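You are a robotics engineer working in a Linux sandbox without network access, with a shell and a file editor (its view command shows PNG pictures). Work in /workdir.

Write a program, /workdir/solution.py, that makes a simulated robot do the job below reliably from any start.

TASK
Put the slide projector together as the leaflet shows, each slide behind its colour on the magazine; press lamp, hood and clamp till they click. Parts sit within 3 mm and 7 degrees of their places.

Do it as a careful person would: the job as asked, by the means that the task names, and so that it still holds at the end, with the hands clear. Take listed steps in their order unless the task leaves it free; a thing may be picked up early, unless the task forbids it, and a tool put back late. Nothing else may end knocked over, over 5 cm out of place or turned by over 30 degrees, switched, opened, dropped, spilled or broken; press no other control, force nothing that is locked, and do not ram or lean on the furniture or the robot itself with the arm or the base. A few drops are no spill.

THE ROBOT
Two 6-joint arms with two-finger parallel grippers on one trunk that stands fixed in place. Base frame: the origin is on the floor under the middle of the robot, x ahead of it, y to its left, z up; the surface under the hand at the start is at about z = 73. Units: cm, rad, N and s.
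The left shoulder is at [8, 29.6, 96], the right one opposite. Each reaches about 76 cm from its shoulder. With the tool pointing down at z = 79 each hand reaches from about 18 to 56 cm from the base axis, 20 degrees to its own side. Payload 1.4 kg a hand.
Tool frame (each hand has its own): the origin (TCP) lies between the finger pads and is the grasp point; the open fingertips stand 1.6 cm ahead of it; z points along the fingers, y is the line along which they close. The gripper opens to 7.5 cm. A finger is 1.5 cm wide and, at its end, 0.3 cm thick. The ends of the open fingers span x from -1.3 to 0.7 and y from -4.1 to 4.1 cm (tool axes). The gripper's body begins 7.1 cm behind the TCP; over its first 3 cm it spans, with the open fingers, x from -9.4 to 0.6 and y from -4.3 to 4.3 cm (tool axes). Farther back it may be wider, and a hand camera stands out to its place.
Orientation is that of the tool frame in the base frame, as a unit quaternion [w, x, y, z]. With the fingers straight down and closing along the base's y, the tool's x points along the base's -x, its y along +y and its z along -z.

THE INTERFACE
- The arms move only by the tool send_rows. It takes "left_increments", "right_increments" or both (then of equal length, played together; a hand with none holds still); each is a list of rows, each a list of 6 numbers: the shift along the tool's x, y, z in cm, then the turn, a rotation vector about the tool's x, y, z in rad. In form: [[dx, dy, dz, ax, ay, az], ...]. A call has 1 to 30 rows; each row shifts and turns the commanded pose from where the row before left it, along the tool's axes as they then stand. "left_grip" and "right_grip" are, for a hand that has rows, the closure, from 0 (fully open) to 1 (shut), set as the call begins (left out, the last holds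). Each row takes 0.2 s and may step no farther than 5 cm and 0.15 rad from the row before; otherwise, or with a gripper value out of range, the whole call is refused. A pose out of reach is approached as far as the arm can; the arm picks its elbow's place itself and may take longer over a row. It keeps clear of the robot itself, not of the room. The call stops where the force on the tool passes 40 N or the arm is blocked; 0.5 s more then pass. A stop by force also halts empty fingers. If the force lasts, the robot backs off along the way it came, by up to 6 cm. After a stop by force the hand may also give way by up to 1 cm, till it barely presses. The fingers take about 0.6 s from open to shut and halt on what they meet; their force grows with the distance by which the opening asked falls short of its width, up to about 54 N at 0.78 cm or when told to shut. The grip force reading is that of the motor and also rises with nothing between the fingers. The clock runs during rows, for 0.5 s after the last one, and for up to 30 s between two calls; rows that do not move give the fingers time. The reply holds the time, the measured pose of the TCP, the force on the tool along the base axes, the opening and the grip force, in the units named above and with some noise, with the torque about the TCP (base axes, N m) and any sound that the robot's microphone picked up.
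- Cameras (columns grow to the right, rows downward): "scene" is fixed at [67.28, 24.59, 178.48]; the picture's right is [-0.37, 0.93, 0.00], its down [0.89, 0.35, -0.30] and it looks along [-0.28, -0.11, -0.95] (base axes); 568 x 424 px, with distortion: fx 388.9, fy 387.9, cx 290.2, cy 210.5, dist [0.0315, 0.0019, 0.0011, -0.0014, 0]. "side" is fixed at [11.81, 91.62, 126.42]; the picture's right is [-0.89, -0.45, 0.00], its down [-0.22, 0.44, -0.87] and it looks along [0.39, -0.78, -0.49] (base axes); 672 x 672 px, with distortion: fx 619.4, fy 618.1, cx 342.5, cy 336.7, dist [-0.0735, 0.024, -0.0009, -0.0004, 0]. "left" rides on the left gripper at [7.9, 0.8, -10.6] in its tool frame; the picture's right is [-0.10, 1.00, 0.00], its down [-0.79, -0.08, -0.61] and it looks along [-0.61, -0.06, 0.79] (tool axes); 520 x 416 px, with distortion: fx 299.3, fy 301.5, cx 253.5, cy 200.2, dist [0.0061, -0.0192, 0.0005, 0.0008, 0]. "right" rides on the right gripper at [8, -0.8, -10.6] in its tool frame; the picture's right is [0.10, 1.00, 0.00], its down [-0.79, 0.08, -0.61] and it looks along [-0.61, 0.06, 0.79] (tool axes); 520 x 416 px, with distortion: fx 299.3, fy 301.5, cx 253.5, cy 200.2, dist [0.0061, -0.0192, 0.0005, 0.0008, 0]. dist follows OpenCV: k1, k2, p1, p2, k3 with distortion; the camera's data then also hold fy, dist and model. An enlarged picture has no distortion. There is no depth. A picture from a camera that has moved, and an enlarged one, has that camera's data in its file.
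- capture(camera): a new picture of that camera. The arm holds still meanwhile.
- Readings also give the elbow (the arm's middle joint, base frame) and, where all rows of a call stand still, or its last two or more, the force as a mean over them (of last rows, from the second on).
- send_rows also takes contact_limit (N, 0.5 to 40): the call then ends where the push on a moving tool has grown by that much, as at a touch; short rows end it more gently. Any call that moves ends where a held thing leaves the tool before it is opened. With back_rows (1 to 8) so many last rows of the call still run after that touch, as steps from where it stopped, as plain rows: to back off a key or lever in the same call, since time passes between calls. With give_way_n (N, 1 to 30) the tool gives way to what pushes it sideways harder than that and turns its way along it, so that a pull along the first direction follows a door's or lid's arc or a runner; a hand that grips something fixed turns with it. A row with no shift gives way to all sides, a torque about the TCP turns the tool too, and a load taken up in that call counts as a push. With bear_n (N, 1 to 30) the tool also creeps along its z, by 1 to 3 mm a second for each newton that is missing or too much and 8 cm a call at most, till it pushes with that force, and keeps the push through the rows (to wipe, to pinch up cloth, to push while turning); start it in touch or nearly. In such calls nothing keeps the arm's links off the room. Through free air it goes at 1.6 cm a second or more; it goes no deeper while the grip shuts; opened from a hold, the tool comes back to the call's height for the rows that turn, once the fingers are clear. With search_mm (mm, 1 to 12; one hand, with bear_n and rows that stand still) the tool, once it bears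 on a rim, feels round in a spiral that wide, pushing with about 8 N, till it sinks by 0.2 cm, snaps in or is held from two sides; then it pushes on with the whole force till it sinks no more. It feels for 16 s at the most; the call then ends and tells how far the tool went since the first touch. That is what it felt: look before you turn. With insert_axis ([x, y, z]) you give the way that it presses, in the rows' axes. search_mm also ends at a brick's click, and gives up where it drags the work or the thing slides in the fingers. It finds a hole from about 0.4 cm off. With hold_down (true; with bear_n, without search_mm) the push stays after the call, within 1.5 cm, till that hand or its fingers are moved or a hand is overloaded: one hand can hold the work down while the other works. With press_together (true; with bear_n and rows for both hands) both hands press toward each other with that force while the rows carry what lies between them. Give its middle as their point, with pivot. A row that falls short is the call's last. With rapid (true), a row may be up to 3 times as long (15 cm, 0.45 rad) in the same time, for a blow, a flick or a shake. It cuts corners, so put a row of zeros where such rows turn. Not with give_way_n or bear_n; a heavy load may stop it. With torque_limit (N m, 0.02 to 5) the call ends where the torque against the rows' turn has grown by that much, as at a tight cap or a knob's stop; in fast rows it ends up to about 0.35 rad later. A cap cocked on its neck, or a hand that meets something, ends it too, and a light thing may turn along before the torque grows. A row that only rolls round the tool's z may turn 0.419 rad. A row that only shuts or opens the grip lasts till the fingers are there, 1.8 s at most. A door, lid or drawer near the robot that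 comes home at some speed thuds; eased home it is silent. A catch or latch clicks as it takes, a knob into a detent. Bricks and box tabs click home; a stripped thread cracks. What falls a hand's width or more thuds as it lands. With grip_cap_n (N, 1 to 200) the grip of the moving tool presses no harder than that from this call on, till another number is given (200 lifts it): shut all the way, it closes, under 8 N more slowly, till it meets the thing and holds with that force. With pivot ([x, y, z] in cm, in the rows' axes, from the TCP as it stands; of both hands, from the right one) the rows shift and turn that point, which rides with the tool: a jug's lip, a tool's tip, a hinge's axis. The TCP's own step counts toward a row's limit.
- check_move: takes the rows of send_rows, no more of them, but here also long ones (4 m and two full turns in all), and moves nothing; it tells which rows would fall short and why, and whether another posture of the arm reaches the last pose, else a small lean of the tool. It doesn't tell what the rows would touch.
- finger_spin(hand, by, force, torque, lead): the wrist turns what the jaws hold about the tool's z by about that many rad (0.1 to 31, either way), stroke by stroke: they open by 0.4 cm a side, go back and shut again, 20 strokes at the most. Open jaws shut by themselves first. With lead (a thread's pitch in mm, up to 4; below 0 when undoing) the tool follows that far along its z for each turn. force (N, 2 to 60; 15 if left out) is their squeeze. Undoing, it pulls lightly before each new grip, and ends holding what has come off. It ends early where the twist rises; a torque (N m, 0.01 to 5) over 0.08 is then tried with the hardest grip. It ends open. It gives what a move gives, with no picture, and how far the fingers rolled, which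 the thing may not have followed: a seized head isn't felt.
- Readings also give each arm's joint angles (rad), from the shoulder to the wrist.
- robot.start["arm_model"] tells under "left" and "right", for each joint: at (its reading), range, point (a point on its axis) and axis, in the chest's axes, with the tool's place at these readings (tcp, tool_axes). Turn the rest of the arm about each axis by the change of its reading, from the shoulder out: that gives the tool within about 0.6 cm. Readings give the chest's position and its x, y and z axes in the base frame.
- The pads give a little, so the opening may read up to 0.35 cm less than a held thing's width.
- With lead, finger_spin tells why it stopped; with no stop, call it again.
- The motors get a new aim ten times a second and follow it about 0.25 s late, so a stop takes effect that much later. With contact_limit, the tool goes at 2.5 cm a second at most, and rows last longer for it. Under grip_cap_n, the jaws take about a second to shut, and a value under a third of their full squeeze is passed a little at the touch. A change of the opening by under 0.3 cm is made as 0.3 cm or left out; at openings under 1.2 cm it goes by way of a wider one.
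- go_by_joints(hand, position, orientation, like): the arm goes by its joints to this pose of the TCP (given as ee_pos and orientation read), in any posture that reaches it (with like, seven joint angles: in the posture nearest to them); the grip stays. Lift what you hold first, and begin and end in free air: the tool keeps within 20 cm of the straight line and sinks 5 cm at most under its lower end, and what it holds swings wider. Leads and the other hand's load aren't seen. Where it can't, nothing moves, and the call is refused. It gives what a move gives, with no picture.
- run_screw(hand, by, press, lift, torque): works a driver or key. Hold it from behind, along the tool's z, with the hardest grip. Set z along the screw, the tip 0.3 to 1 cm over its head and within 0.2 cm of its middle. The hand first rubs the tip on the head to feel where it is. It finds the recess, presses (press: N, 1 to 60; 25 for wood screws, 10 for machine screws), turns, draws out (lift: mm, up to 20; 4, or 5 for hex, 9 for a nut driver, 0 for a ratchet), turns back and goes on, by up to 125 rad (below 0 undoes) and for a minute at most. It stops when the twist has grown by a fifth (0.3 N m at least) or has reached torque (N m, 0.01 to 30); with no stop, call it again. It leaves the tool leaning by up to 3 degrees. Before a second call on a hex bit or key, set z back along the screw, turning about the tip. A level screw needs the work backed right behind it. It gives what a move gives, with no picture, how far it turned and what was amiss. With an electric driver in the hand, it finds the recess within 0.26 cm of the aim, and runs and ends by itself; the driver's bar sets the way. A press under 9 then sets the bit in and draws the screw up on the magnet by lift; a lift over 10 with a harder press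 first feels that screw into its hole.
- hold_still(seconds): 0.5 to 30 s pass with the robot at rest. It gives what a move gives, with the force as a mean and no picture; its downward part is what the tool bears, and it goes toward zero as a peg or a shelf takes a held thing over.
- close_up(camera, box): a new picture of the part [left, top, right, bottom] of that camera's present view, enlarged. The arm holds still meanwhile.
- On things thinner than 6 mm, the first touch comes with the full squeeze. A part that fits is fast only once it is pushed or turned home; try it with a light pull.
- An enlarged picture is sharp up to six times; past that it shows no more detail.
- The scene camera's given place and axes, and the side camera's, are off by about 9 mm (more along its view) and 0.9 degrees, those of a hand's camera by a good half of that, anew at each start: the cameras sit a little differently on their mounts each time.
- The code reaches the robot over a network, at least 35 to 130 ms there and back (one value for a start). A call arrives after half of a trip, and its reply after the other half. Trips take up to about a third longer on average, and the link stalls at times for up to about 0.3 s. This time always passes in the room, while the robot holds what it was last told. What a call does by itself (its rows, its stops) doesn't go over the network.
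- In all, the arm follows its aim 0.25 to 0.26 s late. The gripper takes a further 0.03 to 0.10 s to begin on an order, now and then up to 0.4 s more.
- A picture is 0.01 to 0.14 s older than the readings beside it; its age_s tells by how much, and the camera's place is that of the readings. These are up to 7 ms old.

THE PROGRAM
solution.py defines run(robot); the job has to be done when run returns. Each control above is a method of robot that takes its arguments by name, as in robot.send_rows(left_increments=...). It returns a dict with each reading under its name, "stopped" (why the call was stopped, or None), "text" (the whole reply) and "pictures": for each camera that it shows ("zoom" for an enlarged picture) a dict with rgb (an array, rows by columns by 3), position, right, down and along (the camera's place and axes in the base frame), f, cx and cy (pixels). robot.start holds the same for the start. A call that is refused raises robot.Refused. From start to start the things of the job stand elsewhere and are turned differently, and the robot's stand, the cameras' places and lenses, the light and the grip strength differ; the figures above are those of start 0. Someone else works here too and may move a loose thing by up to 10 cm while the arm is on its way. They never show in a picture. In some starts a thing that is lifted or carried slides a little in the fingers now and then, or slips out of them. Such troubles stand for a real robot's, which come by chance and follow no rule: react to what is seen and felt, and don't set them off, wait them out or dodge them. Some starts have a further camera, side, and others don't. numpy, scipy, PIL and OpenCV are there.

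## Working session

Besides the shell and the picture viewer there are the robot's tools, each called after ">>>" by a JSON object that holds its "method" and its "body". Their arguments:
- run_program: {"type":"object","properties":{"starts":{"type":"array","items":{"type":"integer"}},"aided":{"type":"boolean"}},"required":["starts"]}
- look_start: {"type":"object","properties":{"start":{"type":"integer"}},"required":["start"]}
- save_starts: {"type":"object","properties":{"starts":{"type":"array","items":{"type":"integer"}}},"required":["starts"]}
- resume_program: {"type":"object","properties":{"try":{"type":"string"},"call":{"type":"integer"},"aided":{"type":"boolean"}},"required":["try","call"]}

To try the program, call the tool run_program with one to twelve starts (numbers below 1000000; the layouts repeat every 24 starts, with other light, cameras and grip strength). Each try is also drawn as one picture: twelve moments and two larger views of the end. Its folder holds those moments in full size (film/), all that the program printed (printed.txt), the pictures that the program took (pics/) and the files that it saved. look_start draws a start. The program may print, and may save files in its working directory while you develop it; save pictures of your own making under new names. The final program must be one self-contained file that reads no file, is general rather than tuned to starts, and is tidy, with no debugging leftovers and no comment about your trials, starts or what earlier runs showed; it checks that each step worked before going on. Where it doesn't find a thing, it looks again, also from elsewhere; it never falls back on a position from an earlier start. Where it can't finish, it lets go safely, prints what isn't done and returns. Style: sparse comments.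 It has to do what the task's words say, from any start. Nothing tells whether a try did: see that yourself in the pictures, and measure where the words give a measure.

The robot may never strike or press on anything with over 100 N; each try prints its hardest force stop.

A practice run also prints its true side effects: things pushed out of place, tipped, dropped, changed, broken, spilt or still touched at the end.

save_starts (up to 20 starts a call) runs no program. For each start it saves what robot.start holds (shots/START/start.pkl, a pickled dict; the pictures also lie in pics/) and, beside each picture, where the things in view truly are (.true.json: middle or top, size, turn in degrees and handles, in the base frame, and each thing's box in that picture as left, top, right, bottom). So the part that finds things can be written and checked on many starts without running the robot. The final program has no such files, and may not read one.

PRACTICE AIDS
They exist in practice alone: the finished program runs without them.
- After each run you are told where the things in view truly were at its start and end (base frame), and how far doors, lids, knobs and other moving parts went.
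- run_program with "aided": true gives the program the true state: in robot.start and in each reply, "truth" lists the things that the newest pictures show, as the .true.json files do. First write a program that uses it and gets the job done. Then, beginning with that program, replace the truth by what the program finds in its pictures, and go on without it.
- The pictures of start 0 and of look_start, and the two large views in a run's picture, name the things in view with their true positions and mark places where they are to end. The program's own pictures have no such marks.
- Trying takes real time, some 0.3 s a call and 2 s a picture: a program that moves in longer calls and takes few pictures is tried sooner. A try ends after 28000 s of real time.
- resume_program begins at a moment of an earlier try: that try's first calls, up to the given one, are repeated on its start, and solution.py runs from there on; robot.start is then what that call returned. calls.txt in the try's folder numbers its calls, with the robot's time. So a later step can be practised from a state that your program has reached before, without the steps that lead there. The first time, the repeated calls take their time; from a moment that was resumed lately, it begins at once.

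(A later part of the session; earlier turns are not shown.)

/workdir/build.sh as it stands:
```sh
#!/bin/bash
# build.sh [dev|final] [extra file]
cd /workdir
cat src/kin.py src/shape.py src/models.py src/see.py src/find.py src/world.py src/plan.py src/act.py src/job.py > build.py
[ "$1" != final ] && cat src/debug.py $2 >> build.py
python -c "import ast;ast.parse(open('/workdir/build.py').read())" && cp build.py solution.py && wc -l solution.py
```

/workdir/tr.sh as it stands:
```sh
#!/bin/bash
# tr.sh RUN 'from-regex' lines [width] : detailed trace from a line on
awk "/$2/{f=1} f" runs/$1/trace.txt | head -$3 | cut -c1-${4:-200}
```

```bash
cd /workdir && sed -n 270,530p src/job.py
```

```text
                if witness and self.inspect(witness, thing).fair:
                    slant = np.clip(slant - 0.25 * lean() * [1, 1, 0], -0.25, 0.25)
        self.relax(arm)
        self.move(arm, [raised(arm.pose, EZ), *self.clear_above(arm, tool(3), 3.0)], opening=3.0)
        return self.clicks > clicks

    def withdraw(self, arm):
        """Takes a hand up and out of whatever it is near."""
        with suppress(Trouble):
            if self.room(arm, [arm.pose], arm.opening)[0] < SAFE:
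                way = 2.5 * EZ if self.load(arm) else BACK_OFF * way_out(arm.pose)
                self.relax(arm)
                self.move(arm, self.clear_above(arm, arm.true(within_reach(arm, raised(arm.pose, way))), arm.opening), 0.8)


class Job(Hands):
    """Works through the leaflet's steps, checking each."""

    def __init__(self, robot):
        super().__init__(robot)
        self.seats, self.done, self.clicked, self.pulls = dict(SEATS), set(), set(), 0

    def survey(self):
        self.world.take_stock(self.overview(), self.done)

    def keep_bearings(self, doubtful):
        """Learns an arm's errors anew if in doubt, or when its camera keeps seeing large things where they should not be."""
        for arm in self.arms:
            if (doubtful or arm.camera.surprises > 2.8) and not self.load(arm):
                self.survey()
                self.get_bearings(arm)

    def locate(self, name):
        world = self.world
        if name not in world.things:
            self.survey()
        if name not in world.things and not self.search(name, lift(np.array(list(product((34, 50, 66), range(-40, 61, 20)))), TOP)):
            raise Stuck(f'the {name} is nowhere to be seen')
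        return world[name]

    def goal(self, thing):
        seat = self.seats[thing.name]
        holder = self.world[seat.holder]
        poses = [holder.pose @ seat.pose @ S for S in ALIKE[thing.kind]]
        if thing.kind in ('mirror', 'filter', *LABELS):
            extra = [0.5 * (S[0, 0] < 0) + 3 * (S[2, 2] < 0.5) * (thing.pose[2, 2] > 0.9) for S in ALIKE[thing.kind]]
        else:
            extra = [0.1 * apart(T, thing.pose)[1] for T in poses]
        return Station(thing.kind, poses, DROP_GAP, extra, holder, seat.stops)

    def bring_near(self, hardness):
        """Pulls the projector by its gate to where the hands can work on it."""
        world, projector = self.world, self.world['projector']
        step = plan_pull(world, self.done, hardness) if self.pulls < 4 or np.isinf(hardness()) else None
        if step is None:
            return
        self.pulls += 1
        end = projector.pose[:3, 3] + step
        move = self.approach(projector, lambda bias: plan_haul(world, step, bias))
        if np.linalg.norm(projector.pose[:3, 3] + step - end) > 1:
            return
        arm = self.arms[move.a]
        self.close_on(projector, move, 50)
        # Pulled off its middle, the projector turns in the fingers; the wrist turns against that.
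        start, force = arm.pose, 10.0
        way = np.array([*step, 0, 0, -0.004 * np.cross(start[:3, 3] - projector.centre, step)[2]])
        with suppress(Trouble):
            self.send(arm, paced([arm.aim, *[pushing(arm, moved(start, s * way), force * unit(step)) for s in np.linspace(0, 1, 6)]], 0.7))
            while (rest := (step - (arm.pose - start)[:3, 3]) @ unit(step)) > 0.8 and force < 32 and -arm.force @ unit(step) < 22:
                force += np.clip(2.5 * rest, 1.5, 5)
                self.send(arm, paced([arm.aim, pushing(arm, moved(start, way), force * unit(step))], 0.7))
        projector.local, slipped = raised(projector.pose, (arm.pose - start)[:3, 3] * [1, 1, 0]), arm.opening < 0.4
        world.filter.loosen(projector, spread([0.6, 0.6, 0], [0, 0, 4]))
        self.open_and_leave(arm)
        if slipped or sum(f.good for f in islice(self.views_of(projector), 2)) < 2:
            self.survey()

    def deliver(self, thing):
        """Takes a held part to its seat, or to a rest from which it can be taken better."""
        self.inspect(thing.parent, thing)
        arm, seat, goal = thing.parent, self.seats[thing.name], self.goal(thing)
        move = plan_place(self.world, thing, goal, self.firm)
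        if not np.isfinite(move.cost):
            raise Stuck(f'there is no way to put the {thing.name} down')
        clicks = self.clicks
        pose = self.set_in(arm, thing, move, 0.7 if seat.catch and move.second is goal else 0.3)
        self.open_and_leave(arm, thing, move.second.holder)
        if move.second.holder:
            lever = carry(apply(pose, thing.model.centre), pose[:3, 3])
            play = spread([0.06, 0.06, 0.2 if seat.catch else 0.06], 1.5) if move.second is goal else spread([0.2, 0.2, 0.06], 5)
            self.world.put(thing.name, pose, lever @ play @ lever.T, move.second.holder)
        if self.clicks > clicks and move.second is goal:
            self.clicked.add(thing.name)

    def misfit(self, thing):
        """How far a part is from its seat: sideways and in height in cm, and in angle."""
        seat = self.seats[thing.name]
        goal = self.world[seat.holder].pose @ seat.pose
        off = thing.centre - apply(goal, thing.model.centre)
        angle = min(apart(thing.pose, goal @ S)[1] for S in ALIKE[thing.kind])
        if thing.kind in ROUND:
            angle = np.arccos(np.clip((thing.pose[:3, :3] @ ROUND[thing.kind]) @ goal[:3, :3] @ ROUND[thing.kind], -1, 1))
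        return np.array([np.linalg.norm(off[:2]), abs(off[2]), np.degrees(angle)])

    def in_seat(self, thing, proud=0.0):
        """Looks at a part until two views show it in its seat, or all the views there are have been tried."""
        within = lambda: (self.misfit(thing) < [0.3, 0.3 + proud, 1.8 if proud and thing.kind == 'hood' else 7]).all()
        if self.misfit(thing)[0] > 1.0:
            return False
        votes = 0
        for n, result in enumerate(self.views_of(thing)):
            votes += int(result.fair) - int(result.false)
            if votes >= 2 - (n > 1) and within():
                return True
        if votes < 1:
            raise Lost(thing)
        return within()

    def secure(self, thing):
        """Tells whether a part sits as it should, pressing it home if it has a catch."""
        seat = self.seats[thing.name]
        for _ in range(2):
            if seat.catch and thing.name not in self.clicked:
                if not self.in_seat(thing, 0.6):
                    return False
                if self.press(thing, seat):
                    self.clicked.add(thing.name)
        return (not seat.catch or thing.name in self.clicked) and self.in_seat(thing)

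    def advance(self, name):
        """One step toward seating a part; true once it has been seen in its seat."""
        thing = self.locate(name)
        if not isinstance(thing.parent, Arm):
            if self.secure(thing):
                if not thing.parent:
                    self.world.hand_over(thing, self.world[self.seats[name].holder], BLUR)
                return True
            for load in filter(None, map(self.load, self.arms)):
                self.firm = False
                self.deliver(load)
            plan = lambda bias: plan_pick(self.world, thing, self.goal(thing), bias, self.shoves)
            self.bring_near(lambda: plan(0).cost)
            move = self.approach(thing, plan)
            if isinstance(move, Stroke):
                self.shoves += 1
                return self.shove(thing, move)
            self.clicked.discard(name)
            self.firm = self.pick(thing, move)
        self.deliver(thing)
        return False

    def attempt(self, step, doubtful=False):
        """Takes a step and recovers from what goes wrong; tells whether the step reported success."""
        try:
            self.keep_bearings(doubtful)
            return step()
        except Trouble as trouble:
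            print(trouble)
            self.recover(trouble)
            return False

    def fit_parts(self):
        """Fits, in the leaflet's order, each part that has not been seen in its seat or has been missed there since."""
        tries = Counter()
        while name := next((name for name in self.seats if name not in self.done), None):
            if not tries[name]:
                self.vain, self.heeded, self.shoves = [], set(), 0
            tries[name] += 1
            if tries[name] > TRIES:
                raise Stuck(f'the {name} could not be fitted')
            if self.attempt(lambda: self.advance(name), tries[name] % 8 == 0):
                self.done.add(name)

    def recover(self, trouble):
        for arm in self.arms:
            self.withdraw(arm)
        if isinstance(trouble, Missed):
            self.done.discard(trouble.thing.name)
        if isinstance(trouble, Lost) and (thing := trouble.thing).name != 'projector':
            self.world.forget(thing)
            with suppress(Trouble):
                if thing.parent or self.world.on_deck(thing.centre) or not self.search(thing.name):
                    self.world.refuted.append((thing.name, thing.centre))
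        elif isinstance(trouble, (Misfit, NoWay)) and any(map(self.load, self.arms)):
            self.firm = False
        elif not isinstance(trouble, Shifted):
            with suppress(Trouble):
                self.survey()

    def read_labels(self):
        """Gives each slide the slot behind the label of its colour."""
        magazine, costs = self.world['magazine'], np.zeros((len(SLIDE_SLOTS), len(LABELS)))
        spots = lambda xs, z: apply(magazine.pose, [[(x + d, -2.85, z + d) for d in (-0.2, 0, 0.2)] for x in xs])
        expected = np.array([SHADES[PAINTS[c]] - SHADES[PAINTS['beige']] for c in LABELS])
        eyes, read = [], np.zeros(len(SLIDE_SLOTS), bool)
        for _ in range(4):
            labels, scene = spots(SLIDE_SLOTS, 1.6), self.world.scene()
            cost = lambda eye, T: 4 * (unit(eye - labels[3, 1]) @ magazine.pose[:3, 1]) + 4 * self.hidden(eye, labels[:, 1], scene) + sum(gap(eye, e) < 10 for e in eyes)
            if not (arm := self.go_and_see(labels[3, 1], (22, 32, 45), (35, 50, 60), cost)):
                continue
            view = self.look(arm, labels[3, 1], 8)
            eyes.append(view.eye)
            if self.world.observe(view, arm.camera, magazine).good:
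                colour = lambda P: np.median(shades(sample(view.rgb, view.project(P))), -2)
                seen = colour(spots(SLIDE_SLOTS, 1.6)) - colour(apply(magazine.pose, [(x, -2.85, 1.6) for x in SLIDE_SLOTS[1:] - 0.75]))
                clear = np.array([not self.hidden(view.eye, P, self.world.scene(hands=True)) for P in spots(SLIDE_SLOTS, 1.6)])
                costs += clear[:, None] * np.linalg.norm((seen[:, None] - expected) * [0.5, 1, 1], axis=2)
                read |= clear
            slots, colours = linear_sum_assignment(costs)
            if read.all() and (colours == costs.argmin(1)).all():
                break
        if read.sum() < len(read) - 1:
            raise Trouble('the labels are not all in sight')
        self.seats |= {LABELS[c]: Seat('magazine', (SLIDE_SLOTS[k], 0, 2.875), (2.7,)) for k, c in zip(slots, colours)}
        return True

    def assemble(self):
        self.locate('projector')
        for arm in self.arms:
            with suppress(Trouble):
                self.get_bearings(arm)
        self.fit_parts()
        if not any(self.attempt(self.read_labels) for _ in range(4)):
            raise Stuck('the labels cannot be read')
        self.fit_parts()
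        for name in list(self.seats)[len(UNDER_HOOD):]:
            self.done.remove(name)
            self.fit_parts()

    def finish(self):
        """Puts down whatever is still held and takes the hands away."""
        for arm in self.arms:
            if thing := self.load(arm):
                with suppress(Trouble):
                    move = plan_rest(self.world, thing)
                    if np.isfinite(move.cost):
                        self.set_in(arm, thing, move, 0.3)
                with suppress(Trouble):
                    drop = apply(thing.pose, thing.model.points)[:, 2].min() - self.world.level(thing.centre)
                    self.move(arm, [raised(arm.pose, -max(drop, 0.1) * EZ)], 0.5, contact_limit=8)
                with suppress(Trouble):
                    self.open_and_leave(arm, thing)
            self.withdraw(arm)
            with suppress(Trouble):
                self.park(arm)


def run(robot):
    job = Job(robot)
    try:
        job.assemble()
    except (Stuck, Trouble) as reason:
        print(reason)
    finally:
        job.finish()
        left = [name for name in (*SEATS, *LABELS) if name not in job.done]
        print('Not done: ' + ', '.join(left) if left else 'The projector is put together.')
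```

```bash
cd /workdir && cat src/find.py; cat t45.py
```

```text
def shades(rgb):
    """Lightness and two hue coordinates of colours."""
    x = np.log(np.asarray(rgb, np.float32) + 10)
    return np.stack([x.mean(-1), x[..., 0] - x[..., 1], x[..., 2] - x[..., 1]], -1)


SHADES = shades(list(COLOURS.values()))
VIVID = ('brass', 'scarlet', 'filter', 'red', 'orange', 'yellow', 'green', 'blue', 'purple')
PALE = ('china', 'cream', 'bulb', 'paper', 'white')
SHADOW_TINT, DARK_TINT = np.float32([(0.1, -0.15), (0.05, -0.04)])
HUE_WIDTHS = {'dark': 0.1, 'wood': 0.05, 'steel': 0.05, 'bulb': 0.05, 'white': 0.05, 'paper': 0.05}


def likeness(seen, name):
    """How well colours (as shades) agree with a paint, from 0 to 1, allowing for shadow."""
    shade = SHADES[PAINTS[name]]
    d, hue = seen - shade, shade[1:]
    off = d[..., 1:] - (DARK_TINT if name == 'dark' else np.clip(-d[..., :1], 0, 0.6) * SHADOW_TINT * (name not in ('table', 'wood')))
    off += np.clip(-(off @ hue) / (hue @ hue), -0.1, 0.3 if name in VIVID else 0.2)[..., None] * hue
    width = 0.07 if name in VIVID else HUE_WIDTHS.get(name, 0.03)
    light = np.where(d[..., 0] > 0, d[..., 0] / (0.25 if name == 'dark' else 0.45), d[..., 0] / (0.45 if name in PALE else 0.7))
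    return np.exp(-0.5 * ((off[..., 0] ** 2 + off[..., 1] ** 2) / width ** 2 + (light * light) ** 2))


def cast_of_light(seen):
    """How far the greenest large part of a view, which is the table, is off the table's own shade."""
    few = cv2.blur(seen, (5, 5))[::5, ::5].reshape(-1, 3)
    greenness = few @ [0, -1, -0.5]
    green = few[greenness > max(np.percentile(greenness, 96) - 0.11, 0.12)]
    return np.median(green, 0) - SHADES[PAINTS['table']] if len(green) > 200 else 0


def headings(ways, step=12):
    """Each way of resting (axis and angle of its tilt, and the turn that repeats it) at every heading."""
    return [rot(EZ, np.radians(a)) @ rot(axis, np.radians(tilt)) for axis, tilt, period in ways for a in np.arange(0, period, step)]


PLATE_RESTS = headings([(EY, 0, 180), (EY, 90, 90), (EY, 45, 360)])
RESTS = {
    'projector': headings([(EY, 0, 360)]), 'board': headings([(EY, 0, 180)]),
    'leaflet': [rot(EZ, a) for a in np.radians(np.arange(-24, 25, 6))],
    'hood': headings([(EY, 0, 360), (EX, 90, 360), (EX, -90, 360)]), 'magazine': headings([(EY, 0, 360), (EX, 90, 360), (EX, -90, 360)]),
    'lens': headings([(EY, 0, 360), (EY, 25, 360), (EY, -25, 360), (EY, 90, 1), (EY, -90, 1)]),
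    'clamp': headings([(EY, 90, 360), (EY, 0, 180), (EY, 180, 180), (EX, 90, 360)]), 'lamp': headings([(EY, 90, 360), (EY, 0, 1)]),
    'mirror': headings([(EY, 0, 360), (EY, 90, 90), (EY, -90, 90)]),
    'condenser': PLATE_RESTS, 'filter': PLATE_RESTS, **{c: headings([(EY, 0, 180), (EY, 90, 180), (EY, 45, 360)]) for c in LABELS}}


class Survey:
    """Finds things in a view by their colours, with the table's green as the measure of the light."""

    def __init__(self, view):
        self.view = view
        seen = shades(cv2.GaussianBlur(view.rgb.astype(np.float32), (0, 0), 0.7))
        self.seen = seen - cast_of_light(seen)
        self.green, self.wood, self.evidences = likeness(self.seen, 'table'), likeness(self.seen, 'wood'), {}
        self.taken = np.zeros(seen.shape[:2], np.uint8)
        bare = cv2.morphologyEx(np.uint8(self.green > 0.4), cv2.MORPH_OPEN, np.ones((5, 5)))
        count, labels, stats, _ = cv2.connectedComponentsWithStats(bare)
        large = 1 + np.flatnonzero(stats[1:, cv2.CC_STAT_AREA] > 0.02 * stats[1:, cv2.CC_STAT_AREA].max(initial=0))
        self.outline = cv2.convexHull(cv2.findNonZero(np.uint8(np.isin(labels, large))))[:, 0] if count > 1 else np.zeros((1, 2), np.int32)
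        self.table = cv2.fillConvexPoly(np.zeros_like(self.taken), self.outline, 1)

    def evidence(self, paint):
        """For each pixel, from -1 to 1: how much it speaks for this paint against the bare table or a tray."""
        if paint not in self.evidences:
            name = list(COLOURS)[paint]
            match, ground, other = likeness(self.seen, name), np.maximum(self.green, self.wood), 0.3
            if name in ('wood', 'beige', 'paper'):
                ground, other = np.maximum(self.green, self.wood - match), 0.3 * (name == 'beige')
            found = match * (1 - ground) - (1 - match) * (other + (1 - other) * ground) * (0.5 if name == 'steel' else 1)
            self.evidences[paint] = np.float16(found if name in VIVID else np.where(self.table, found, np.float32(0 if name == 'paper' else -0.4)))
        return self.evidences[paint]

    def take(self, model, T, but=-1):
        """Sets aside what a known thing covers, but for one of its solids."""
        uv, lo, hi = self.pixels(model, T, 2)
        _, which, solid, _, _ = self.view.cast(uv + 0.5, [(model, T)])
        covered = np.uint8((which == 0) & (solid != but)).reshape((hi - lo) // 2 + 1).T
        part = self.taken[lo[1]:hi[1] + 1, lo[0]:hi[0] + 1]
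        part |= cv2.dilate(np.kron(covered, np.ones((2, 2), np.uint8)), np.ones((3, 3)))[:len(part), :part.shape[1]]

    def pixels(self, model, T, step=0):
        """A grid of pixels over the box round a model, and that box's corners."""
        uv = self.view.project(apply(T, model.points))
        lo, hi = np.clip([uv.min(0) - step, uv.max(0) + step], 0, self.view.size - 1).astype(int)
        step = step or 1 + int(np.sqrt((hi - lo).prod()) / 70)
        return np.mgrid[lo[0]:hi[0] + 1:step, lo[1]:hi[1] + 1:step].reshape(2, -1).T, lo, hi

    def agreement(self, model, T, others=()):
        """Mean evidence over what the view shows of a model."""
        uv = self.pixels(model, T)[0]
        _, which, _, paint, _ = self.view.cast(uv, [(model, T), *others])
        own = (which == 0) & (paint > PAINTS['glass'])
        total = sum(self.evidence(k)[uv[own & (paint == k), 1], uv[own & (paint == k), 0]].sum(dtype=float) for k in np.unique(paint[own]))
        return total / max(own.sum(), 10)

    def sites(self, model, radius, count, allowed):
        """Places where the model's paints gather, on a picture shrunk to some pixels per radius."""
        k = min(1.0, 10 / radius)
        shrink = lambda image: cv2.resize(np.float32(image), None, fx=k, fy=k, interpolation=cv2.INTER_AREA)
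        free, heat = 1 - shrink(self.taken), 0
        for paint, share in model.shares.items():
            near = cv2.GaussianBlur(shrink(np.maximum(self.evidence(paint), 0)) * free, (0, 0), 0.45 * radius * k)
            heat = heat + np.sqrt(share * np.maximum(near, 0))
        rows, columns = np.nonzero((heat == cv2.dilate(heat, np.ones((7, 7)))) & (heat > 0.08))
        uv = (np.column_stack([columns, rows])[np.argsort(-heat[rows, columns])] + 0.5) / k
        return [p for p in uv if allowed(self.view.on_level(p, TOP))][:count]

    def placings(self, kind, level, allowed, count):
        """Rough poses from matching the painted outline of each way of resting around the likely sites."""
        view, model = self.view, MODELS[kind]
        radius = model.radius * view.f / np.linalg.norm(view.on_level(view.size / 2, TOP) - view.eye)
        k = min(1.0, 24 / radius)
        maps = {paint: cv2.resize(np.float32(np.where(self.taken, -0.1, self.evidence(paint))), None, fx=k, fy=k, interpolation=cv2.INTER_AREA)
                for paint in model.shares}
        tries = []
        for n, site in enumerate(self.sites(model, radius, count, allowed)):
            base = level(view.on_level(site, TOP + 1))
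            half = int(1.1 * k * model.radius * view.f / view.depth(view.on_level(site, base + model.radius / 2))) + 1
            reach, middle = int(0.8 * half), np.rint((site + 0.5) * k - 0.5)
            grid = (np.stack(np.meshgrid(*[np.arange(-half, half + 1)] * 2), -1) + middle + 0.5) / k - 0.5
            corner = np.float32(np.column_stack([np.eye(2), half + reach - middle]))
            crops = {paint: cv2.warpAffine(image, corner, (2 * (half + reach) + 1,) * 2, flags=cv2.INTER_NEAREST) for paint, image in maps.items()}
            for R in RESTS[kind]:
                height = base - ((model.points - model.centre) @ R[2]).min()
                place = lambda uv: frame(R, view.on_level(uv, height) - R @ model.centre)
                paints = view.cast(grid.reshape(-1, 2), [(model, place(grid[half, half]))])[3].reshape(grid.shape[:2])
                score = sum(cv2.matchTemplate(crops[paint], np.float32(paints == paint), cv2.TM_CCORR) for paint in crops)
                _, top, _, at = cv2.minMaxLoc(score)
                tries.append((top, n, place(grid[half, half] + (np.array(at) - reach) / k)))
        chosen, marks = [], model.points[::3]
        for top, n, T in sorted(tries, key=lambda t: -t[0]):
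            like = any(np.abs(apply(T, marks) - apply(other, marks)).max() < 0.45 * model.radius for _, other in chosen)
            if top > 0 and not like and sum(m == n for m, _ in chosen) < 3:
                chosen.append((n, T))
        return [T for _, T in chosen[:3 * count]]

    def check(self, kind, T, cov, scene):
        result = fit(self.view, MODELS[kind], T, cov, scene, spacing=2.5)
        result.colour = self.agreement(MODELS[kind], result.pose, scene)
        result.merit = (result.merit + 0.5 * result.colour) * result.count / (result.count + 20)
        return result

    def find(self, kind, scene, level=lambda P: TOP, allowed=lambda P: True, count=3):
        """Fits at the likely places of a thing, the best first."""
        model, found = MODELS[kind], [Fit(np.eye(4))]
        for T in self.placings(kind, level, allowed, count):
            lever, (height, tilt) = carry(apply(T, model.centre), T[:3, 3]), (0.3, 5) if model.radius < 10 else (1.0, 0.7)
            found.append(self.check(kind, T, lever @ spread([0.2 + 0.04 * model.radius] * 2 + [height], [tilt, tilt, 7]) @ lever.T, scene))
        return sorted(found, key=lambda f: -f.merit)
# offline first stock on saved mosaics, with artificial casts:  python t45.py 'gainR,gainG,gainB' RUN...
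from lib import *
from vstate import views
import time
def mos(run):
    d=f'runs/{run}/pics/'; fs=sorted(glob.glob(d+'*.png')); k=[i for i,f in enumerate(fs) if 'scene' in f][1]
    wide=loadpic(fs[k]); tiles=[]
    for f in fs[k+1:]:
        p=loadpic(f)
        if p['position'][2]<130 or 'zoom' not in f: break
        tiles.append(p)
    return stitch(wide,tiles)
if __name__=='__main__':
  gain=np.array(eval(sys.argv[1]))
  for run in sys.argv[2:]:
    run=run.split('/')[-1]
    start=pickle.load(open(f'runs/{run}/log.pkl','rb'))[2]
    for c,p in start['pictures'].items(): p['rgb']=np.zeros((416,520,3),np.uint8)
    W=World(start); _,_,ref,arms=views(run)[0]
    for a,(T,op) in zip(W.arms,arms): a.set(T)
    p=mos(run); p['rgb']=np.clip(p['rgb']*gain,0,255).astype(np.uint8)
    W.take_stock(Survey(View(p,W.overhead.pose)))
    ref=pickle.load(open(f"v/det{int(run.split('start')[1])%24}.pkl",'rb'))[0]
    D=W['projector'].pose@inv(ref['projector']) if 'projector' in W.things else np.eye(4); bad=[]
    for n,T in ref.items():
        m=MODELS[n.rstrip(' 12')]; c=apply(D@T,m.centre)
        d=min([np.linalg.norm((t.centre-c)[:2]) for t in W.things.values() if t.model is m],default=99)
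        if d>(1.5 if n!='leaflet' else 4): bad.append(f'{n}:{d:.0f}')
    print(run[9:],bad,end='; ',flush=True)
```

```bash
cd /workdir && cat tt.sh brief.sh resume.py t4.py; ls runs | grep 041; ./tt.sh 041_start173 'clamp' 60 200 | head -70
```

```text
#!/bin/bash
# tt.sh RUN 'from-regex' lines : compact detailed trace
./tr.sh $1 "$2" $3 400 | grep -v 'feel left' | sed 's/  */ /g; s/ [a-z ]*[?!]* [0-9.]*\/[0-9]*\/c[0-9]* d=[0-9.,]*;//g' | cut -c1-${4:-150}
#!/bin/bash
# brief.sh RUN [from-regex]
awk "/${2:-.}/{f=1} f" runs/$1/trace.txt | grep -v '^    ' | grep -v '^  \(approach\|close_on\|set_in\|post_w\|open_and\|\*\|press\|in_seat False \[ *[0-9][0-9]\|stock\)' | awk '{k=$1 $2 $3; if (k!=p) print; p=k}' | cut -c1-170
# python resume.py RUN n [bodyfile]: builds a dev solution that goes on from call n of RUN with the beliefs of that moment; the body defines go(self)
import sys, os, pickle, base64, zlib, subprocess, numpy as np
def dump(job):
    W = job.world; key = {W.overhead: 'overhead', **{a: a.side for a in W.arms}, **{a.camera: a.side + ' cam' for a in W.arms}, **{t: t.name for t in W.things.values()}}
    return dict(cov=W.filter.cov, blocks={key[o]: k for o, k in W.filter.blocks.items() if o in key}, overhead=W.overhead.local, outline=W.outline, looks=W.looks,
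                arms=[dict(error=a.error, aim=a.aim, rests=a.rests, width=a.width, read=a.read, opening=a.opening, cam=a.camera.local) for a in W.arms],
                things=[(t.name, t.local, key.get(t.parent), t.seen) for t in W.things.values()], done=job.done, clicked=job.clicked, pulls=job.pulls)
LOAD = '''
def load_state(job, S):
    W = job.world; W.filter.cov, W.overhead.local, W.outline, W.looks = S['cov'], S['overhead'], S['outline'], S['looks']
    for a, d in zip(W.arms, S['arms']):
        a.error, a.aim, a.rests, a.width, a.opening, a.camera.local = d['error'], d['aim'], d['rests'], d['width'], d['opening'], d['cam']; a.set(d['read'])
    W.things = {n: Thing(n, T) for n, T, _, _ in S['things']}
    key = {'overhead': W.overhead, **{a.side: a for a in W.arms}, **{a.side + ' cam': a.camera for a in W.arms}, **W.things}
    for n, _, p, s in S['things']: W[n].parent, W[n].seen = key.get(p), s
    W.filter.blocks = {key[n]: k for n, k in S['blocks'].items()}
    job.done, job.clicked, job.pulls = set(S['done']), S['clicked'], S['pulls']
    return job
'''
def state(run, n):
    f = f'/workdir/runs/{run}/state{n}.pkl'
    if not os.path.exists(f):
        from replay import replay
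        from dev import loadlog
        ns, job = replay(f'/workdir/runs/{run}', n); S = dump(job); S['start'] = loadlog(f'/workdir/runs/{run}')[0][2]
        for c, p in S['start']['pictures'].items(): p['rgb'] = np.zeros(job.robot.start['pictures'][c]['rgb'].shape, np.uint8)
        pickle.dump(S, open(f, 'wb'))
    return pickle.load(open(f, 'rb'))
def job_at(run, n, ns):
    S = state(run, n); exec(LOAD, ns)
    return ns['load_state'](ns['Job'](type('R', (), {'start': S['start']})), S)
if __name__ == '__main__':
    run, n = sys.argv[1], int(sys.argv[2]); S = state(run, n)
    body = open(sys.argv[3]).read() if len(sys.argv) > 3 else 'def go(self):\n    self.fit_parts()\n'
    open('x.py', 'w').write(f'''
import base64, zlib
S = pickle.loads(zlib.decompress(base64.b64decode({base64.b64encode(zlib.compress(pickle.dumps(S)))!r})))
{LOAD}
{body}
_init = Job.__init__
def init(self, robot):
    robot.start = S['start']; robot.last = {{'clock': 0}}; _init(self, robot); load_state(self, S)
Job.__init__, Job.assemble = init, go
''')
    subprocess.run(['./build.sh', 'dev', 'x.py'])
from lib import *
import time
def world_of(s):
    D,out=pickle.load(open(f'v/det{s}.pkl','rb')); W=World(startof(s)); W.outline=out
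    for n,T in D.items(): W.put(n,T,spread(.1,1))
    for n in ('mirror','filter',*LABELS): W[n].parent=Place(np.eye(4))
    return W
def seats(W):
    P=W['projector'].pose; M=P@shift(*WELL,DECK)
    return [(n,P@s.pose,s.stops) for n,s in SEATS.items()]+[(c,M@shift(1.5*(k-3),0,2.875),(2.7,)) for k,c in enumerate(LABELS)]
def runplan(W,only=None):
    line=''; tot=0
    for n,G,stops in seats(W):
        t=W[n]; goal=Station(t.kind,[G@S for S in ALIKE[t.kind]],DROP_GAP,stops=stops)
        if n in LABELS[1:-1] or (only and n not in only): t.local=G; continue
        m=plan_pick(W,t,goal,0)
        if not np.isfinite(m.cost):
            new=lambda: Station(t.kind,[dict((a,b) for a,b,_ in seats(W))[n]@S for S in ALIKE[t.kind]],DROP_GAP,stops=stops)
            step=plan_pull(W,[],lambda: plan_pick(W,t,new(),0).cost)
            if step is not None: W['projector'].local=raised(W['projector'].local,step); goal=new(); m=plan_pick(W,t,goal,0); line+=f' pull{step[:2]}'
        for _ in range(3):
            if isinstance(m,Stroke): line+=f' drag{m.force:.0f}N{np.linalg.norm(m.way[-1]):.0f}cm/{np.degrees(np.arccos(-m.first.tool(m.a,0)[0][2,2])):.0f}/{m.cost:.1f}'; t.local=m.second.pose; m=plan_pick(W,t,goal,0)
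        tot+=min(m.cost,20)
        if isinstance(m,Stroke): line+=' STILL'
        elif np.isfinite(m.cost):
            k=m.first.best[m.a,m.g]
            if m.cost>3 or line[-20:].count('drag') or m.second is not goal: line+=f" {n[:4]}{'' if m.second is goal else '*'}{'~' if m.first.skews[k] else '!' if m.first.extra[k] else ''}{m.cost:.1f}"
        else: line+=f" {n[:4].upper()}:"+('s' if not np.isfinite(m.first.cost.min()) else '')+('g' if not np.isfinite(goal.cost.min()) else '')
        t.local=G
    return line,tot
if __name__=='__main__':
  for s in map(int,sys.argv[1:]):
        t0=time.time(); W=world_of(s); P=W['projector']
        X=float(os.environ.get('X',99)); edge=W.outline[:,0].min()
        d=0*max(X-P.local[0,3], edge+1-apply(P.pose,P.model.points)[:,0].min())
        P.local=shift(min(d,0),0,0)@P.local
        step=plan_pull(W,[],lambda: 0); txt=''
        if step is not None:
            h=plan_haul(W,step,0); txt=f"pull {step[:2]} {'LR'[h.a]} w={h.first.grasps.widths[h.g]} c={h.cost:.1f} tilt={np.degrees(np.arccos(-h.first.tool(h.a,h.g)[0][2,2])):.0f} |"
            if np.isfinite(h.cost): P.local=raised(P.local,step)
        line,tot=runplan(W); print(s,f'x={P.local[0,3]:.0f}',txt,line,f'{time.time()-t0:.0f}s',flush=True)
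041_start168
041_start169
041_start170
041_start171
041_start172
041_start173
041_start174
041_start175
041_start176
041_start189
 @16
 #17 t=32.3 l n=20 [51.39, 23.23, 88.38] F[0.5, -0.2, 0.3] op=7.49/0.0 
 @18
 #20 t=37.3 l n=20 [13.89, 61.27, 102.11] F[-0.1, 0.4, 0.9] op=7.49/0.1 
 #21 t=43.1 r n=26 [46.37, -0.28, 92.59] F[2.0, 2.0, 0.7] op=7.49/0.0 
 @22 *projector 0.47/900/c0 d=0.01,0.0
 @23
 #24 t=45.7 r n=6 [49.59, -3.08, 92.13] F[-0.7, 0.4, 1.1] op=7.49/0.1 
 @25
 #26 t=49.7 r n=16 [47.37, -12.72, 88.59] F[0.4, 0.5, 1.2] op=7.49/0.2 
 @27
 == lamp (call 27, t=49.7)
 in_seat False [13.68 4.14 89.78] [-19.39 -6.12 1.84]
 plan_haul L g=173 w=0.80 cost=0.94 skew=0 tilts 45>45 via [47.45 5.36 73.01] up [ 0. -0. 1.] 0.0s
 plan_pick L g=530 w=2.20 cost=5.19 skew=0 tilts 8>8 via [45.3 56.07 74.1 ] up [-1. 0. 0.] 1.0s
 approach (call 27)
 plan_haul L g=173 w=0.80 cost=0.94 skew=0 tilts 45>45 via [47.45 5.36 73.01] up [ 0. -0. 1.] 0.0s
 #28 t=56.2 r n=22 [14.52, -60.43, 101.11] F[-0.1, 0.3, -0.1] op=7.49/0.0 
 #29 t=62.4 l n=28 [61.9, 4.01, 87.65] F[-2.1, 0.8, -0.2] op=4.0/0.0 
 #30 t=64.6 l n=8 [53.68, 6.51, 84.84] F[0.1, -0.3, -0.1] op=7.49/0.1 
 @31 *projector 0.55/900/c0 d=0.05,0.1
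 plan_haul L g=173 w=0.80 cost=0.44 skew=0 tilts 45>45 via [47.43 5.38 73.01] up [ 0. -0. 1.] 0.0s
 close_on (call 31)
 #32 t=67.2 l n=8 [61.98, 4.13, 87.99] F[3.2, -1.9, -0.7] op=4.0/0.0 
 #33 t=70.9 l n=16 [62.6, 3.94, 85.6] F[1.2, -0.7, -0.8] op=1.69/0.1 
 @34 l *projector 0.54/900/c0 d=0.10,0.1
 #35 t=75.8 l n=20 [63.77, 3.85, 83.28] F[-0.3, 0.5, 0.0] op=1.69/0.1 
 #36 t=77.0 l n=2 [63.78, 3.87, 83.29] F[0.6, -1.0, 0.3] op=0.78/53.2 
 #37 t=82.3 l n=24 [54.34, 1.33, 83.05] F[12.2, 4.1, -0.1] op=0.86/52.9 
 #38 t=83.5 l n=3 [53.66, 1.2, 82.91] F[12.5, 6.5, 3.0] op=0.81/53.2 
 open_and_leave (call 38)
 #39 t=85.4 l n=7 [54.02, 1.75, 83.13] F[-2.3, 4.2, 1.4] op=0.81/52.9 
 #40 t=86.6 l n=2 [53.86, 1.46, 83.11] F[-0.7, 1.5, 0.2] op=1.51/0.0 
 #41 t=90.2 l n=15 [53.1, 1.45, 84.43] F[-1.3, 0.5, 0.5] op=1.51/0.0 
 #42 t=91.5 l n=4 [51.98, 1.2, 87.28] F[0.6, -0.5, -0.9] op=1.51/0.0 
 #43 t=94.8 l n=13 [46.18, 5.97, 86.38] F[-0.1, 0.4, -0.4] op=7.49/0.0 
 @44 *projector 0.53/900/c2 d=1.19,4.9
 #45 t=98.8 l n=14 [45.67, 0.62, 84.98] F[2.1, -1.3, 0.0] op=7.49/0.1 
 @46 *projector 0.56/900/c0 d=0.07,0.1
 approach (call 46)
 plan_pick L g=434 w=2.20 cost=5.19 skew=0 tilts 8>8 via [45.3 56.07 74.1 ] up [-1. 0. 0.] 1.1s
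 #47 t=103.3 l n=12 [55.28, 26.56, 85.84] F[-2.1, 0.3, -0.5] op=4.0/0.0 
 @48 *lamp 0.66/178/c0 d=0.03,0.3
 plan_pick L g=434 w=2.20 cost=4.69 skew=0 tilts 7>8 via [45.3 56.07 74.1 ] up [-1. 0. 0.] 0.9s
 close_on (call 48)
 #49 t=108.8 l n=19 [55.5, 26.88, 78.88] F[-0.8, 0.9, 0.0] op=3.09/0.1 
 @50 *lamp 0.67/176/c0 d=0.02,1.5
 #51 t=113.8 l n=21 [55.61, 26.77, 76.04] F[0.3, -0.9, -0.2] op=3.09/0.0 
 #52 t=115.2 l n=2 [55.64, 26.86, 76.1] F[2.2, 0.5, 0.0] op=2.08/30.7 
 #53 t=116.4 l n=3 [55.44, 26.72, 77.9] F[5.6, -0.2, -1.8] op=2.08/30.8 
 #54 t=118.6 l n=8 [55.31, 26.79, 86.69] F[-1.7, -0.2, -0.9] op=2.08/30.8 
 @55 *lamp 0.74/138/c0 d=0.07,0.4
 plan_place L g=0 w=2.08 cost=4.65 skew=0 tilts 0>7 via [45.3 56.07 74.1 ] up [-1. 0. 0.] 0.9s
 set_in (call 55)
 #56 t=126.1 l n=29 [44.32, 58.11, 86.1] F[2.8, 3.0, -0.2] op=2.08/30.4 
 post_witness (call 56)
 #57 t=132.8 r n=30 [40.54, 17.39, 89.86] F[-3.2, -3.6, -0.4] op=7.49/0.0 
 #58 t=134.6 r n=6 [29.7, 26.05, 88.22] F[-0.8, -0.4, 0.5] op=7.49/0.0 
 witness ok
 @59 l *lamp 0.68/171/c0 d=0.01,0.1
```

```bash
cd /workdir && ./tt.sh 041_start173 '== clamp' 400 130 | grep -v '^ @[0-9]*$' | head -120 | grep -v '^ #' ; 
```

```text
 == clamp (call 355, t=740.3)
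 in_seat False [30.66 5.19 90.53] [35.45 14.26 1.98]
 plan_pick R g=2033 w=0.64 cost=6.73 skew=0 tilts 37>38 via [ 66.44 -22.79 75.03] up [-1. 0. 0.] 1.4s
 approach (call 355)
 plan_pick R g=2033 w=0.64 cost=6.73 skew=0 tilts 37>38 via [ 66.44 -22.79 75.03] up [-1. 0. 0.] 1.2s
 @358 *clamp 0.57/185/c2 d=0.09,0.2
 plan_pick R g=2033 w=0.64 cost=6.22 skew=0 tilts 37>38 via [ 66.44 -22.79 75.03] up [-1. 0. 0.] 1.2s
 close_on (call 358)
 @361 *clamp 0.65/196/c1 d=0.07,0.1
 @366 *clamp 0.62/152/c1 d=0.08,0.2
 plan_place R g=0 w=0.65 cost=4.83 skew=0 tilts 0>38 via [ 65.94 -22.37 75.03] up [-1. 0. 0.] 1.3s
 set_in (call 366)
 post_witness (call 367)
 witness ok
 @368 *clamp 0.63/166/c0 d=0.01,0.1
 @369 *clamp 0.76/120/c2 d=0.09,0.2
 @372 *clamp 0.67/119/c0 d=0.01,0.1
 @373 *clamp 0.69/102/c1 d=0.06,0.1
 open_and_leave (call 374)
 in_seat False [23.72 5.11 95.74] [29.05 13.54 2.06]
 plan_pick R g=14 w=5.38 cost=2.17 skew=0 tilts 53>38 0.1s
 approach (call 378)
 plan_pick R g=14 w=5.38 cost=2.17 skew=0 tilts 53>38 0.1s
 @380 *clamp 0.59/149/c1 d=0.10,1.4
 plan_pick R g=14 w=5.38 cost=1.53 skew=0 tilts 52>38 0.1s
 close_on (call 380)
 @382 *clamp 0.65/107/c15 d=0.46,2.7
 @387 *clamp 0.74/136/c3 d=0.16,2.9
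 plan_place R g=0 w=5.12 cost=1.09 skew=0 tilts 0>35 0.1s
 set_in (call 387)
 post_witness (call 389)
 witness ok
 @390 *clamp 0.61/171/c2 d=0.06,0.7
 @391 *clamp 0.59/196/c8 d=0.26,0.6
 @394 *clamp 0.64/147/c1 d=0.01,0.2
 @395 *clamp 0.65/186/c2 d=0.07,0.2
 bear [ 0.23 -0.07 -0.15] [-0.4 -0.1 -0.7]
 bear [ 0.28 -0.17 -0.14] [-0.3 -0.2 -0.5]
 @403 *clamp 0.63/149/c1 d=0.01,0.1
 @404 *clamp 0.62/185/c3 d=0.12,0.2
 bear [ 0.18 -0.08 -0.15] [-0.3 0.2 -0.4]
 bear [ 0.15 -0.04 -0.12] [-0.4 -0.1 -0.3]
 @413 *clamp 0.64/146/c1 d=0.12,1.6
 @414 *clamp 0.66/186/c3 d=0.21,1.6
 post_witness (call 414)
 witness ok
 @416 *clamp 0.63/146/c2 d=0.03,0.2
 @417 *clamp 0.53/210/c6 d=0.05,0.6
 bear [ 0.04 -0.03 -0.17] [-0.2 0.2 -0.6]
 bear [ 0.03 0.04 -0.11] [ 0. 0. -0.4]
 @425 *clamp 0.64/146/c2 d=0.02,0.1
 @426 *clamp 0.60/207/c8 d=0.18,1.9
 bear [ 0.12 -0.02 -0.18] [-0.2 -0.1 -0.4]
 bear [ 0.09 0.07 -0.18] [-0.2 0.1 -0.4]
 @433 *clamp 0.63/147/c3 d=0.10,0.5
 @434 *clamp 0.54/210/c4 d=0.07,0.3
 bear [ 0.11 0.11 -0.2 ] [-0.2 -0.3 -0.2]
 bear [ 0.21 -0.01 -0.21] [-0.2 -0.3 -0.3]
 @441 *clamp 0.62/148/c3 d=0.03,0.2
```

```bash
cd /workdir && export OMP_NUM_THREADS=1 OPENBLAS_NUM_THREADS=1
cat vstate.py; cat src/debug.py | head -120
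```

```text
# job_from_views(run, n, ns): a Job with the believed poses of the first view at or after call n (arm errors zero)
import pickle, numpy as np
from dev import loadlog
def views(run):
    out=[]
    with open(f'/workdir/runs/{run}/views.pkl','rb') as f:
        while True:
            try: out.append(pickle.load(f))
            except EOFError: return out
def job_from_views(run,n,ns,held=None,side=None):
    start=pickle.load(open(f'/workdir/runs/{run}/log.pkl','rb'))[2]
    for c,p in start['pictures'].items(): p['rgb']=np.zeros((416,520,3) if c in('left','right') else (424,568,3),np.uint8)
    job=ns['Job'](type('R',(),{'start':start})); W=job.world
    k,_,things,arms=next(v for v in views(run) if v[0]>=n)
    for a,(T,op) in zip(W.arms,arms): a.set(T); a.aim=T; a.opening=a.width=op
    for name,T in things.items(): W.put(name,T,ns['spread'](.1,1),W.arms[side] if name==held else None)
    W.outline=pickle.load(open(f"/workdir/v/det{int(run.split('start')[1])%24}.pkl",'rb'))[1]
    return job


# ---- development only ----
import pickle, time, traceback
np.set_printoptions(precision=2, suppress=True, linewidth=200)

_print, OUT, TAIL = print, open('trace.txt', 'w'), []
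def print(*a, **k):
    _print(*a, **k, file=OUT, flush=True)
    text = ' '.join(map(str, a))
    if not text.startswith(' ') and text: TAIL.append(text[-200:].replace('\n', ' | '))

class Logged:
    def __init__(self, robot):
        self.robot, self.start, self.Refused, self.n, self.last = robot, robot.start, robot.Refused, 0, robot.start
        self.add('start', {}, robot.start)
    def add(self, name, args, r):
        d = {k: v for k, v in r.items() if k != 'pictures'}
        d['pictures'] = {c: {k: v for k, v in p.items() if k != 'rgb'} for c, p in r.get('pictures', {}).items()}
        if not REPLAY:
            with open('log.pkl', 'ab') as f:
                pickle.dump((name, args, d), f)
    def __getattr__(self, name):
        def call(**k):
            self.n += 1
            r = getattr(self.robot, name)(**k)
            self.add(name, k, r); self.last = r if 'clock' in r else self.last
            if name == 'send_rows':
                h = 'left' if 'left_increments' in k else 'right'
                extra = [l[:230] for l in r['text'].split('\n') if not l.startswith(('left_', 'right_', 'clock', 'chest', 'left joints allow', 'right joints allow'))]
                print(f"    #{self.n} t={r['clock']} {h[0]} n={len(k[h + '_increments'])} {r[h + '_ee_pos']} F{r[h + '_wrist_force']} op={r[h + '_opening']}/{r[h + '_grasp_force']}", r['stopped'] or '', *extra)
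            return r
        return call

def traced(cls, name, show, after=None):
    plain = getattr(cls, name)
    def wrapper(self, *a, **k):
        text = show(self, *a, **k)
        if text: print(text)
        out = plain(self, *a, **k)
        if after: print(after(self, out, *a, **k))
        return out
    setattr(cls, name, wrapper)

_confirm = World.confirm
def confirm(self, view, camera, thing, suspect=False):
    before, rel = thing.local, inv(camera.pose) @ thing.pose
    r = _confirm(self, view, camera, thing, suspect)
    d = difference(inv(camera.pose) @ thing.pose, rel)
    print(f"{'  *' if suspect else '   '}{thing.name[:9]}{'' if r.good else '?' if r.fair else '!!'} {r.support:.2f}/{r.count}/c{r.cost:.0f} d={np.linalg.norm(d[:3]):.2f},{np.degrees(np.linalg.norm(d[3:])):.1f}", end='\n' if suspect else ';')
    return r
World.confirm = confirm
def note_view(self, view):
    if not REPLAY:
        with open('views.pkl', 'ab') as f:
            pickle.dump((LOG.n, view.pose, {n: t.pose for n, t in self.things.items()}, [(a.pose, a.opening) for a in self.arms]), f)
_observe = World.observe
def observe(self, view, camera, focus=None):
    print(f'    @{LOG.n} {camera.parent.side[0] if camera.parent else "top"}', end='')
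    r = _observe(self, view, camera, focus)
    if not focus: print()
    note_view(self, view)
    return r
World.observe = observe
_stock = World.take_stock
def take_stock(self, survey, fitted=()):
    before = {n: t.centre for n, t in self.things.items()}
    print(f'  stock @{LOG.n}')
    _stock(self, survey, fitted)
    note_view(self, survey.view)
    if not REPLAY: cv2.imwrite(f'stock{LOG.n}.jpg', survey.view.rgb[:, :, ::-1]); pickle.dump((survey.view.f, survey.view.c), open(f'stock{LOG.n}.pkl', 'wb'))
    news = [f'{n}{t.centre.round(1)}' for n, t in self.things.items() if before and (n not in before or np.linalg.norm(before[n] - t.centre) > 1)]
    print(('' if before else ' ') + 'found', *news, 'missing', [n for n in (*SEATS, *LABELS, 'projector', 'slide tray', 'optics tray', 'leaflet') if n not in self.things])
World.take_stock = take_stock
def shown(plan):
    def wrapper(world, thing, *a):
        t = time.process_time(); m = plan(world, thing, *a)
        tilt = lambda st: np.degrees(np.arccos(-st.tool(m.a, m.g)[0][2, 2])) if hasattr(st, 'best') and np.isfinite(m.cost) else 0
        if isinstance(m, Stroke): print(f'  plan stroke {"LR"[m.a]} {m.way[-1]} F={m.force} tilt {tilt(m.first):.0f} cost={m.cost:.2f} {time.process_time() - t:.1f}s'); return m
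        k = m.first.best[m.a, m.g] if hasattr(m.first, 'best') else 0
        print(f"  {plan.__name__} {'LR'[m.a]} g={m.g} w={m.first.grasps.widths[m.g]:.2f} cost={m.cost:.2f} skew={np.degrees(m.first.skews[k]):.0f} tilts {tilt(m.first):.0f}>{tilt(m.second):.0f}", '' if not a or m.second is a[0] else f'via {m.second.poses[0][:3, 3]} up {m.second.poses[0][2, :3]}', f'{time.process_time() - t:.1f}s')
        return m
    return wrapper
plan_pick, plan_place, plan_haul = map(shown, (plan_pick, plan_place, plan_haul))
for _n in ('approach', 'close_on', 'open_and_leave', 'post_witness', 'set_in', 'search', 'finish'):
    traced(Job, _n, lambda self, *a, _n=_n, **k: f'  {_n} (call {LOG.n})')
traced(Job, 'shove', lambda self, t, m: f'shove {t.name} F={m.force} {t.centre.round(1)} to {m.second.centre.round(1)} by {np.degrees(difference(m.second.pose, t.pose)[5]):.0f}')
traced(Job, 'press', lambda self, *a: '  press', lambda self, out, t, c: f'  clicked {out}' if out else f'no click {t.name}')
traced(Job, 'in_seat', lambda self, *a: '', lambda self, out, t, p=0: f'  in_seat {out} {self.misfit(t)} {(inv(self.world[self.seats[t.name].holder].pose) @ t.pose)[:3, 3]}')
traced(Job, 'read_labels', lambda self: '  labels', lambda self, out: f'  labels {list(self.seats)[9:]}')
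def _new_part(self, name):
    before, self.part = getattr(self, 'part', None), name
    return f' == {name} (call {LOG.n}, t={LOG.last["clock"]})' * (before != name)
traced(Job, 'advance', _new_part)
traced(Job, 'post_witness', lambda *a: '', lambda self, out, *a: '  witness ok' if out else 'NO WITNESS')
_feel = Body.feel
def feel(self, arm, T):
    _feel(self, arm, T)
    if self.load(arm): print('    feel left', (arm.pose - T)[:3, 3])
Body.feel = feel
_bear = Body.bear
def bear(self, arm, T, force, *a):
    _bear(self, arm, T, force, *a)
    print('    bear', (arm.pose - T)[:3, 3], np.degrees(difference(arm.pose, T)[3:]).round(1))
Body.bear = bear

_run, REPLAY = run, False
def run(robot):
    global LOG
    LOG = Logged(robot)
    try:
        _run(LOG)
    except Exception:
        print(traceback.format_exc())
    print(f'cpu {time.process_time():.0f} calls {LOG.n}')
    OUT.close()
    _print(*TAIL[:-3][:8], *TAIL[-3:], sep='\n')
```

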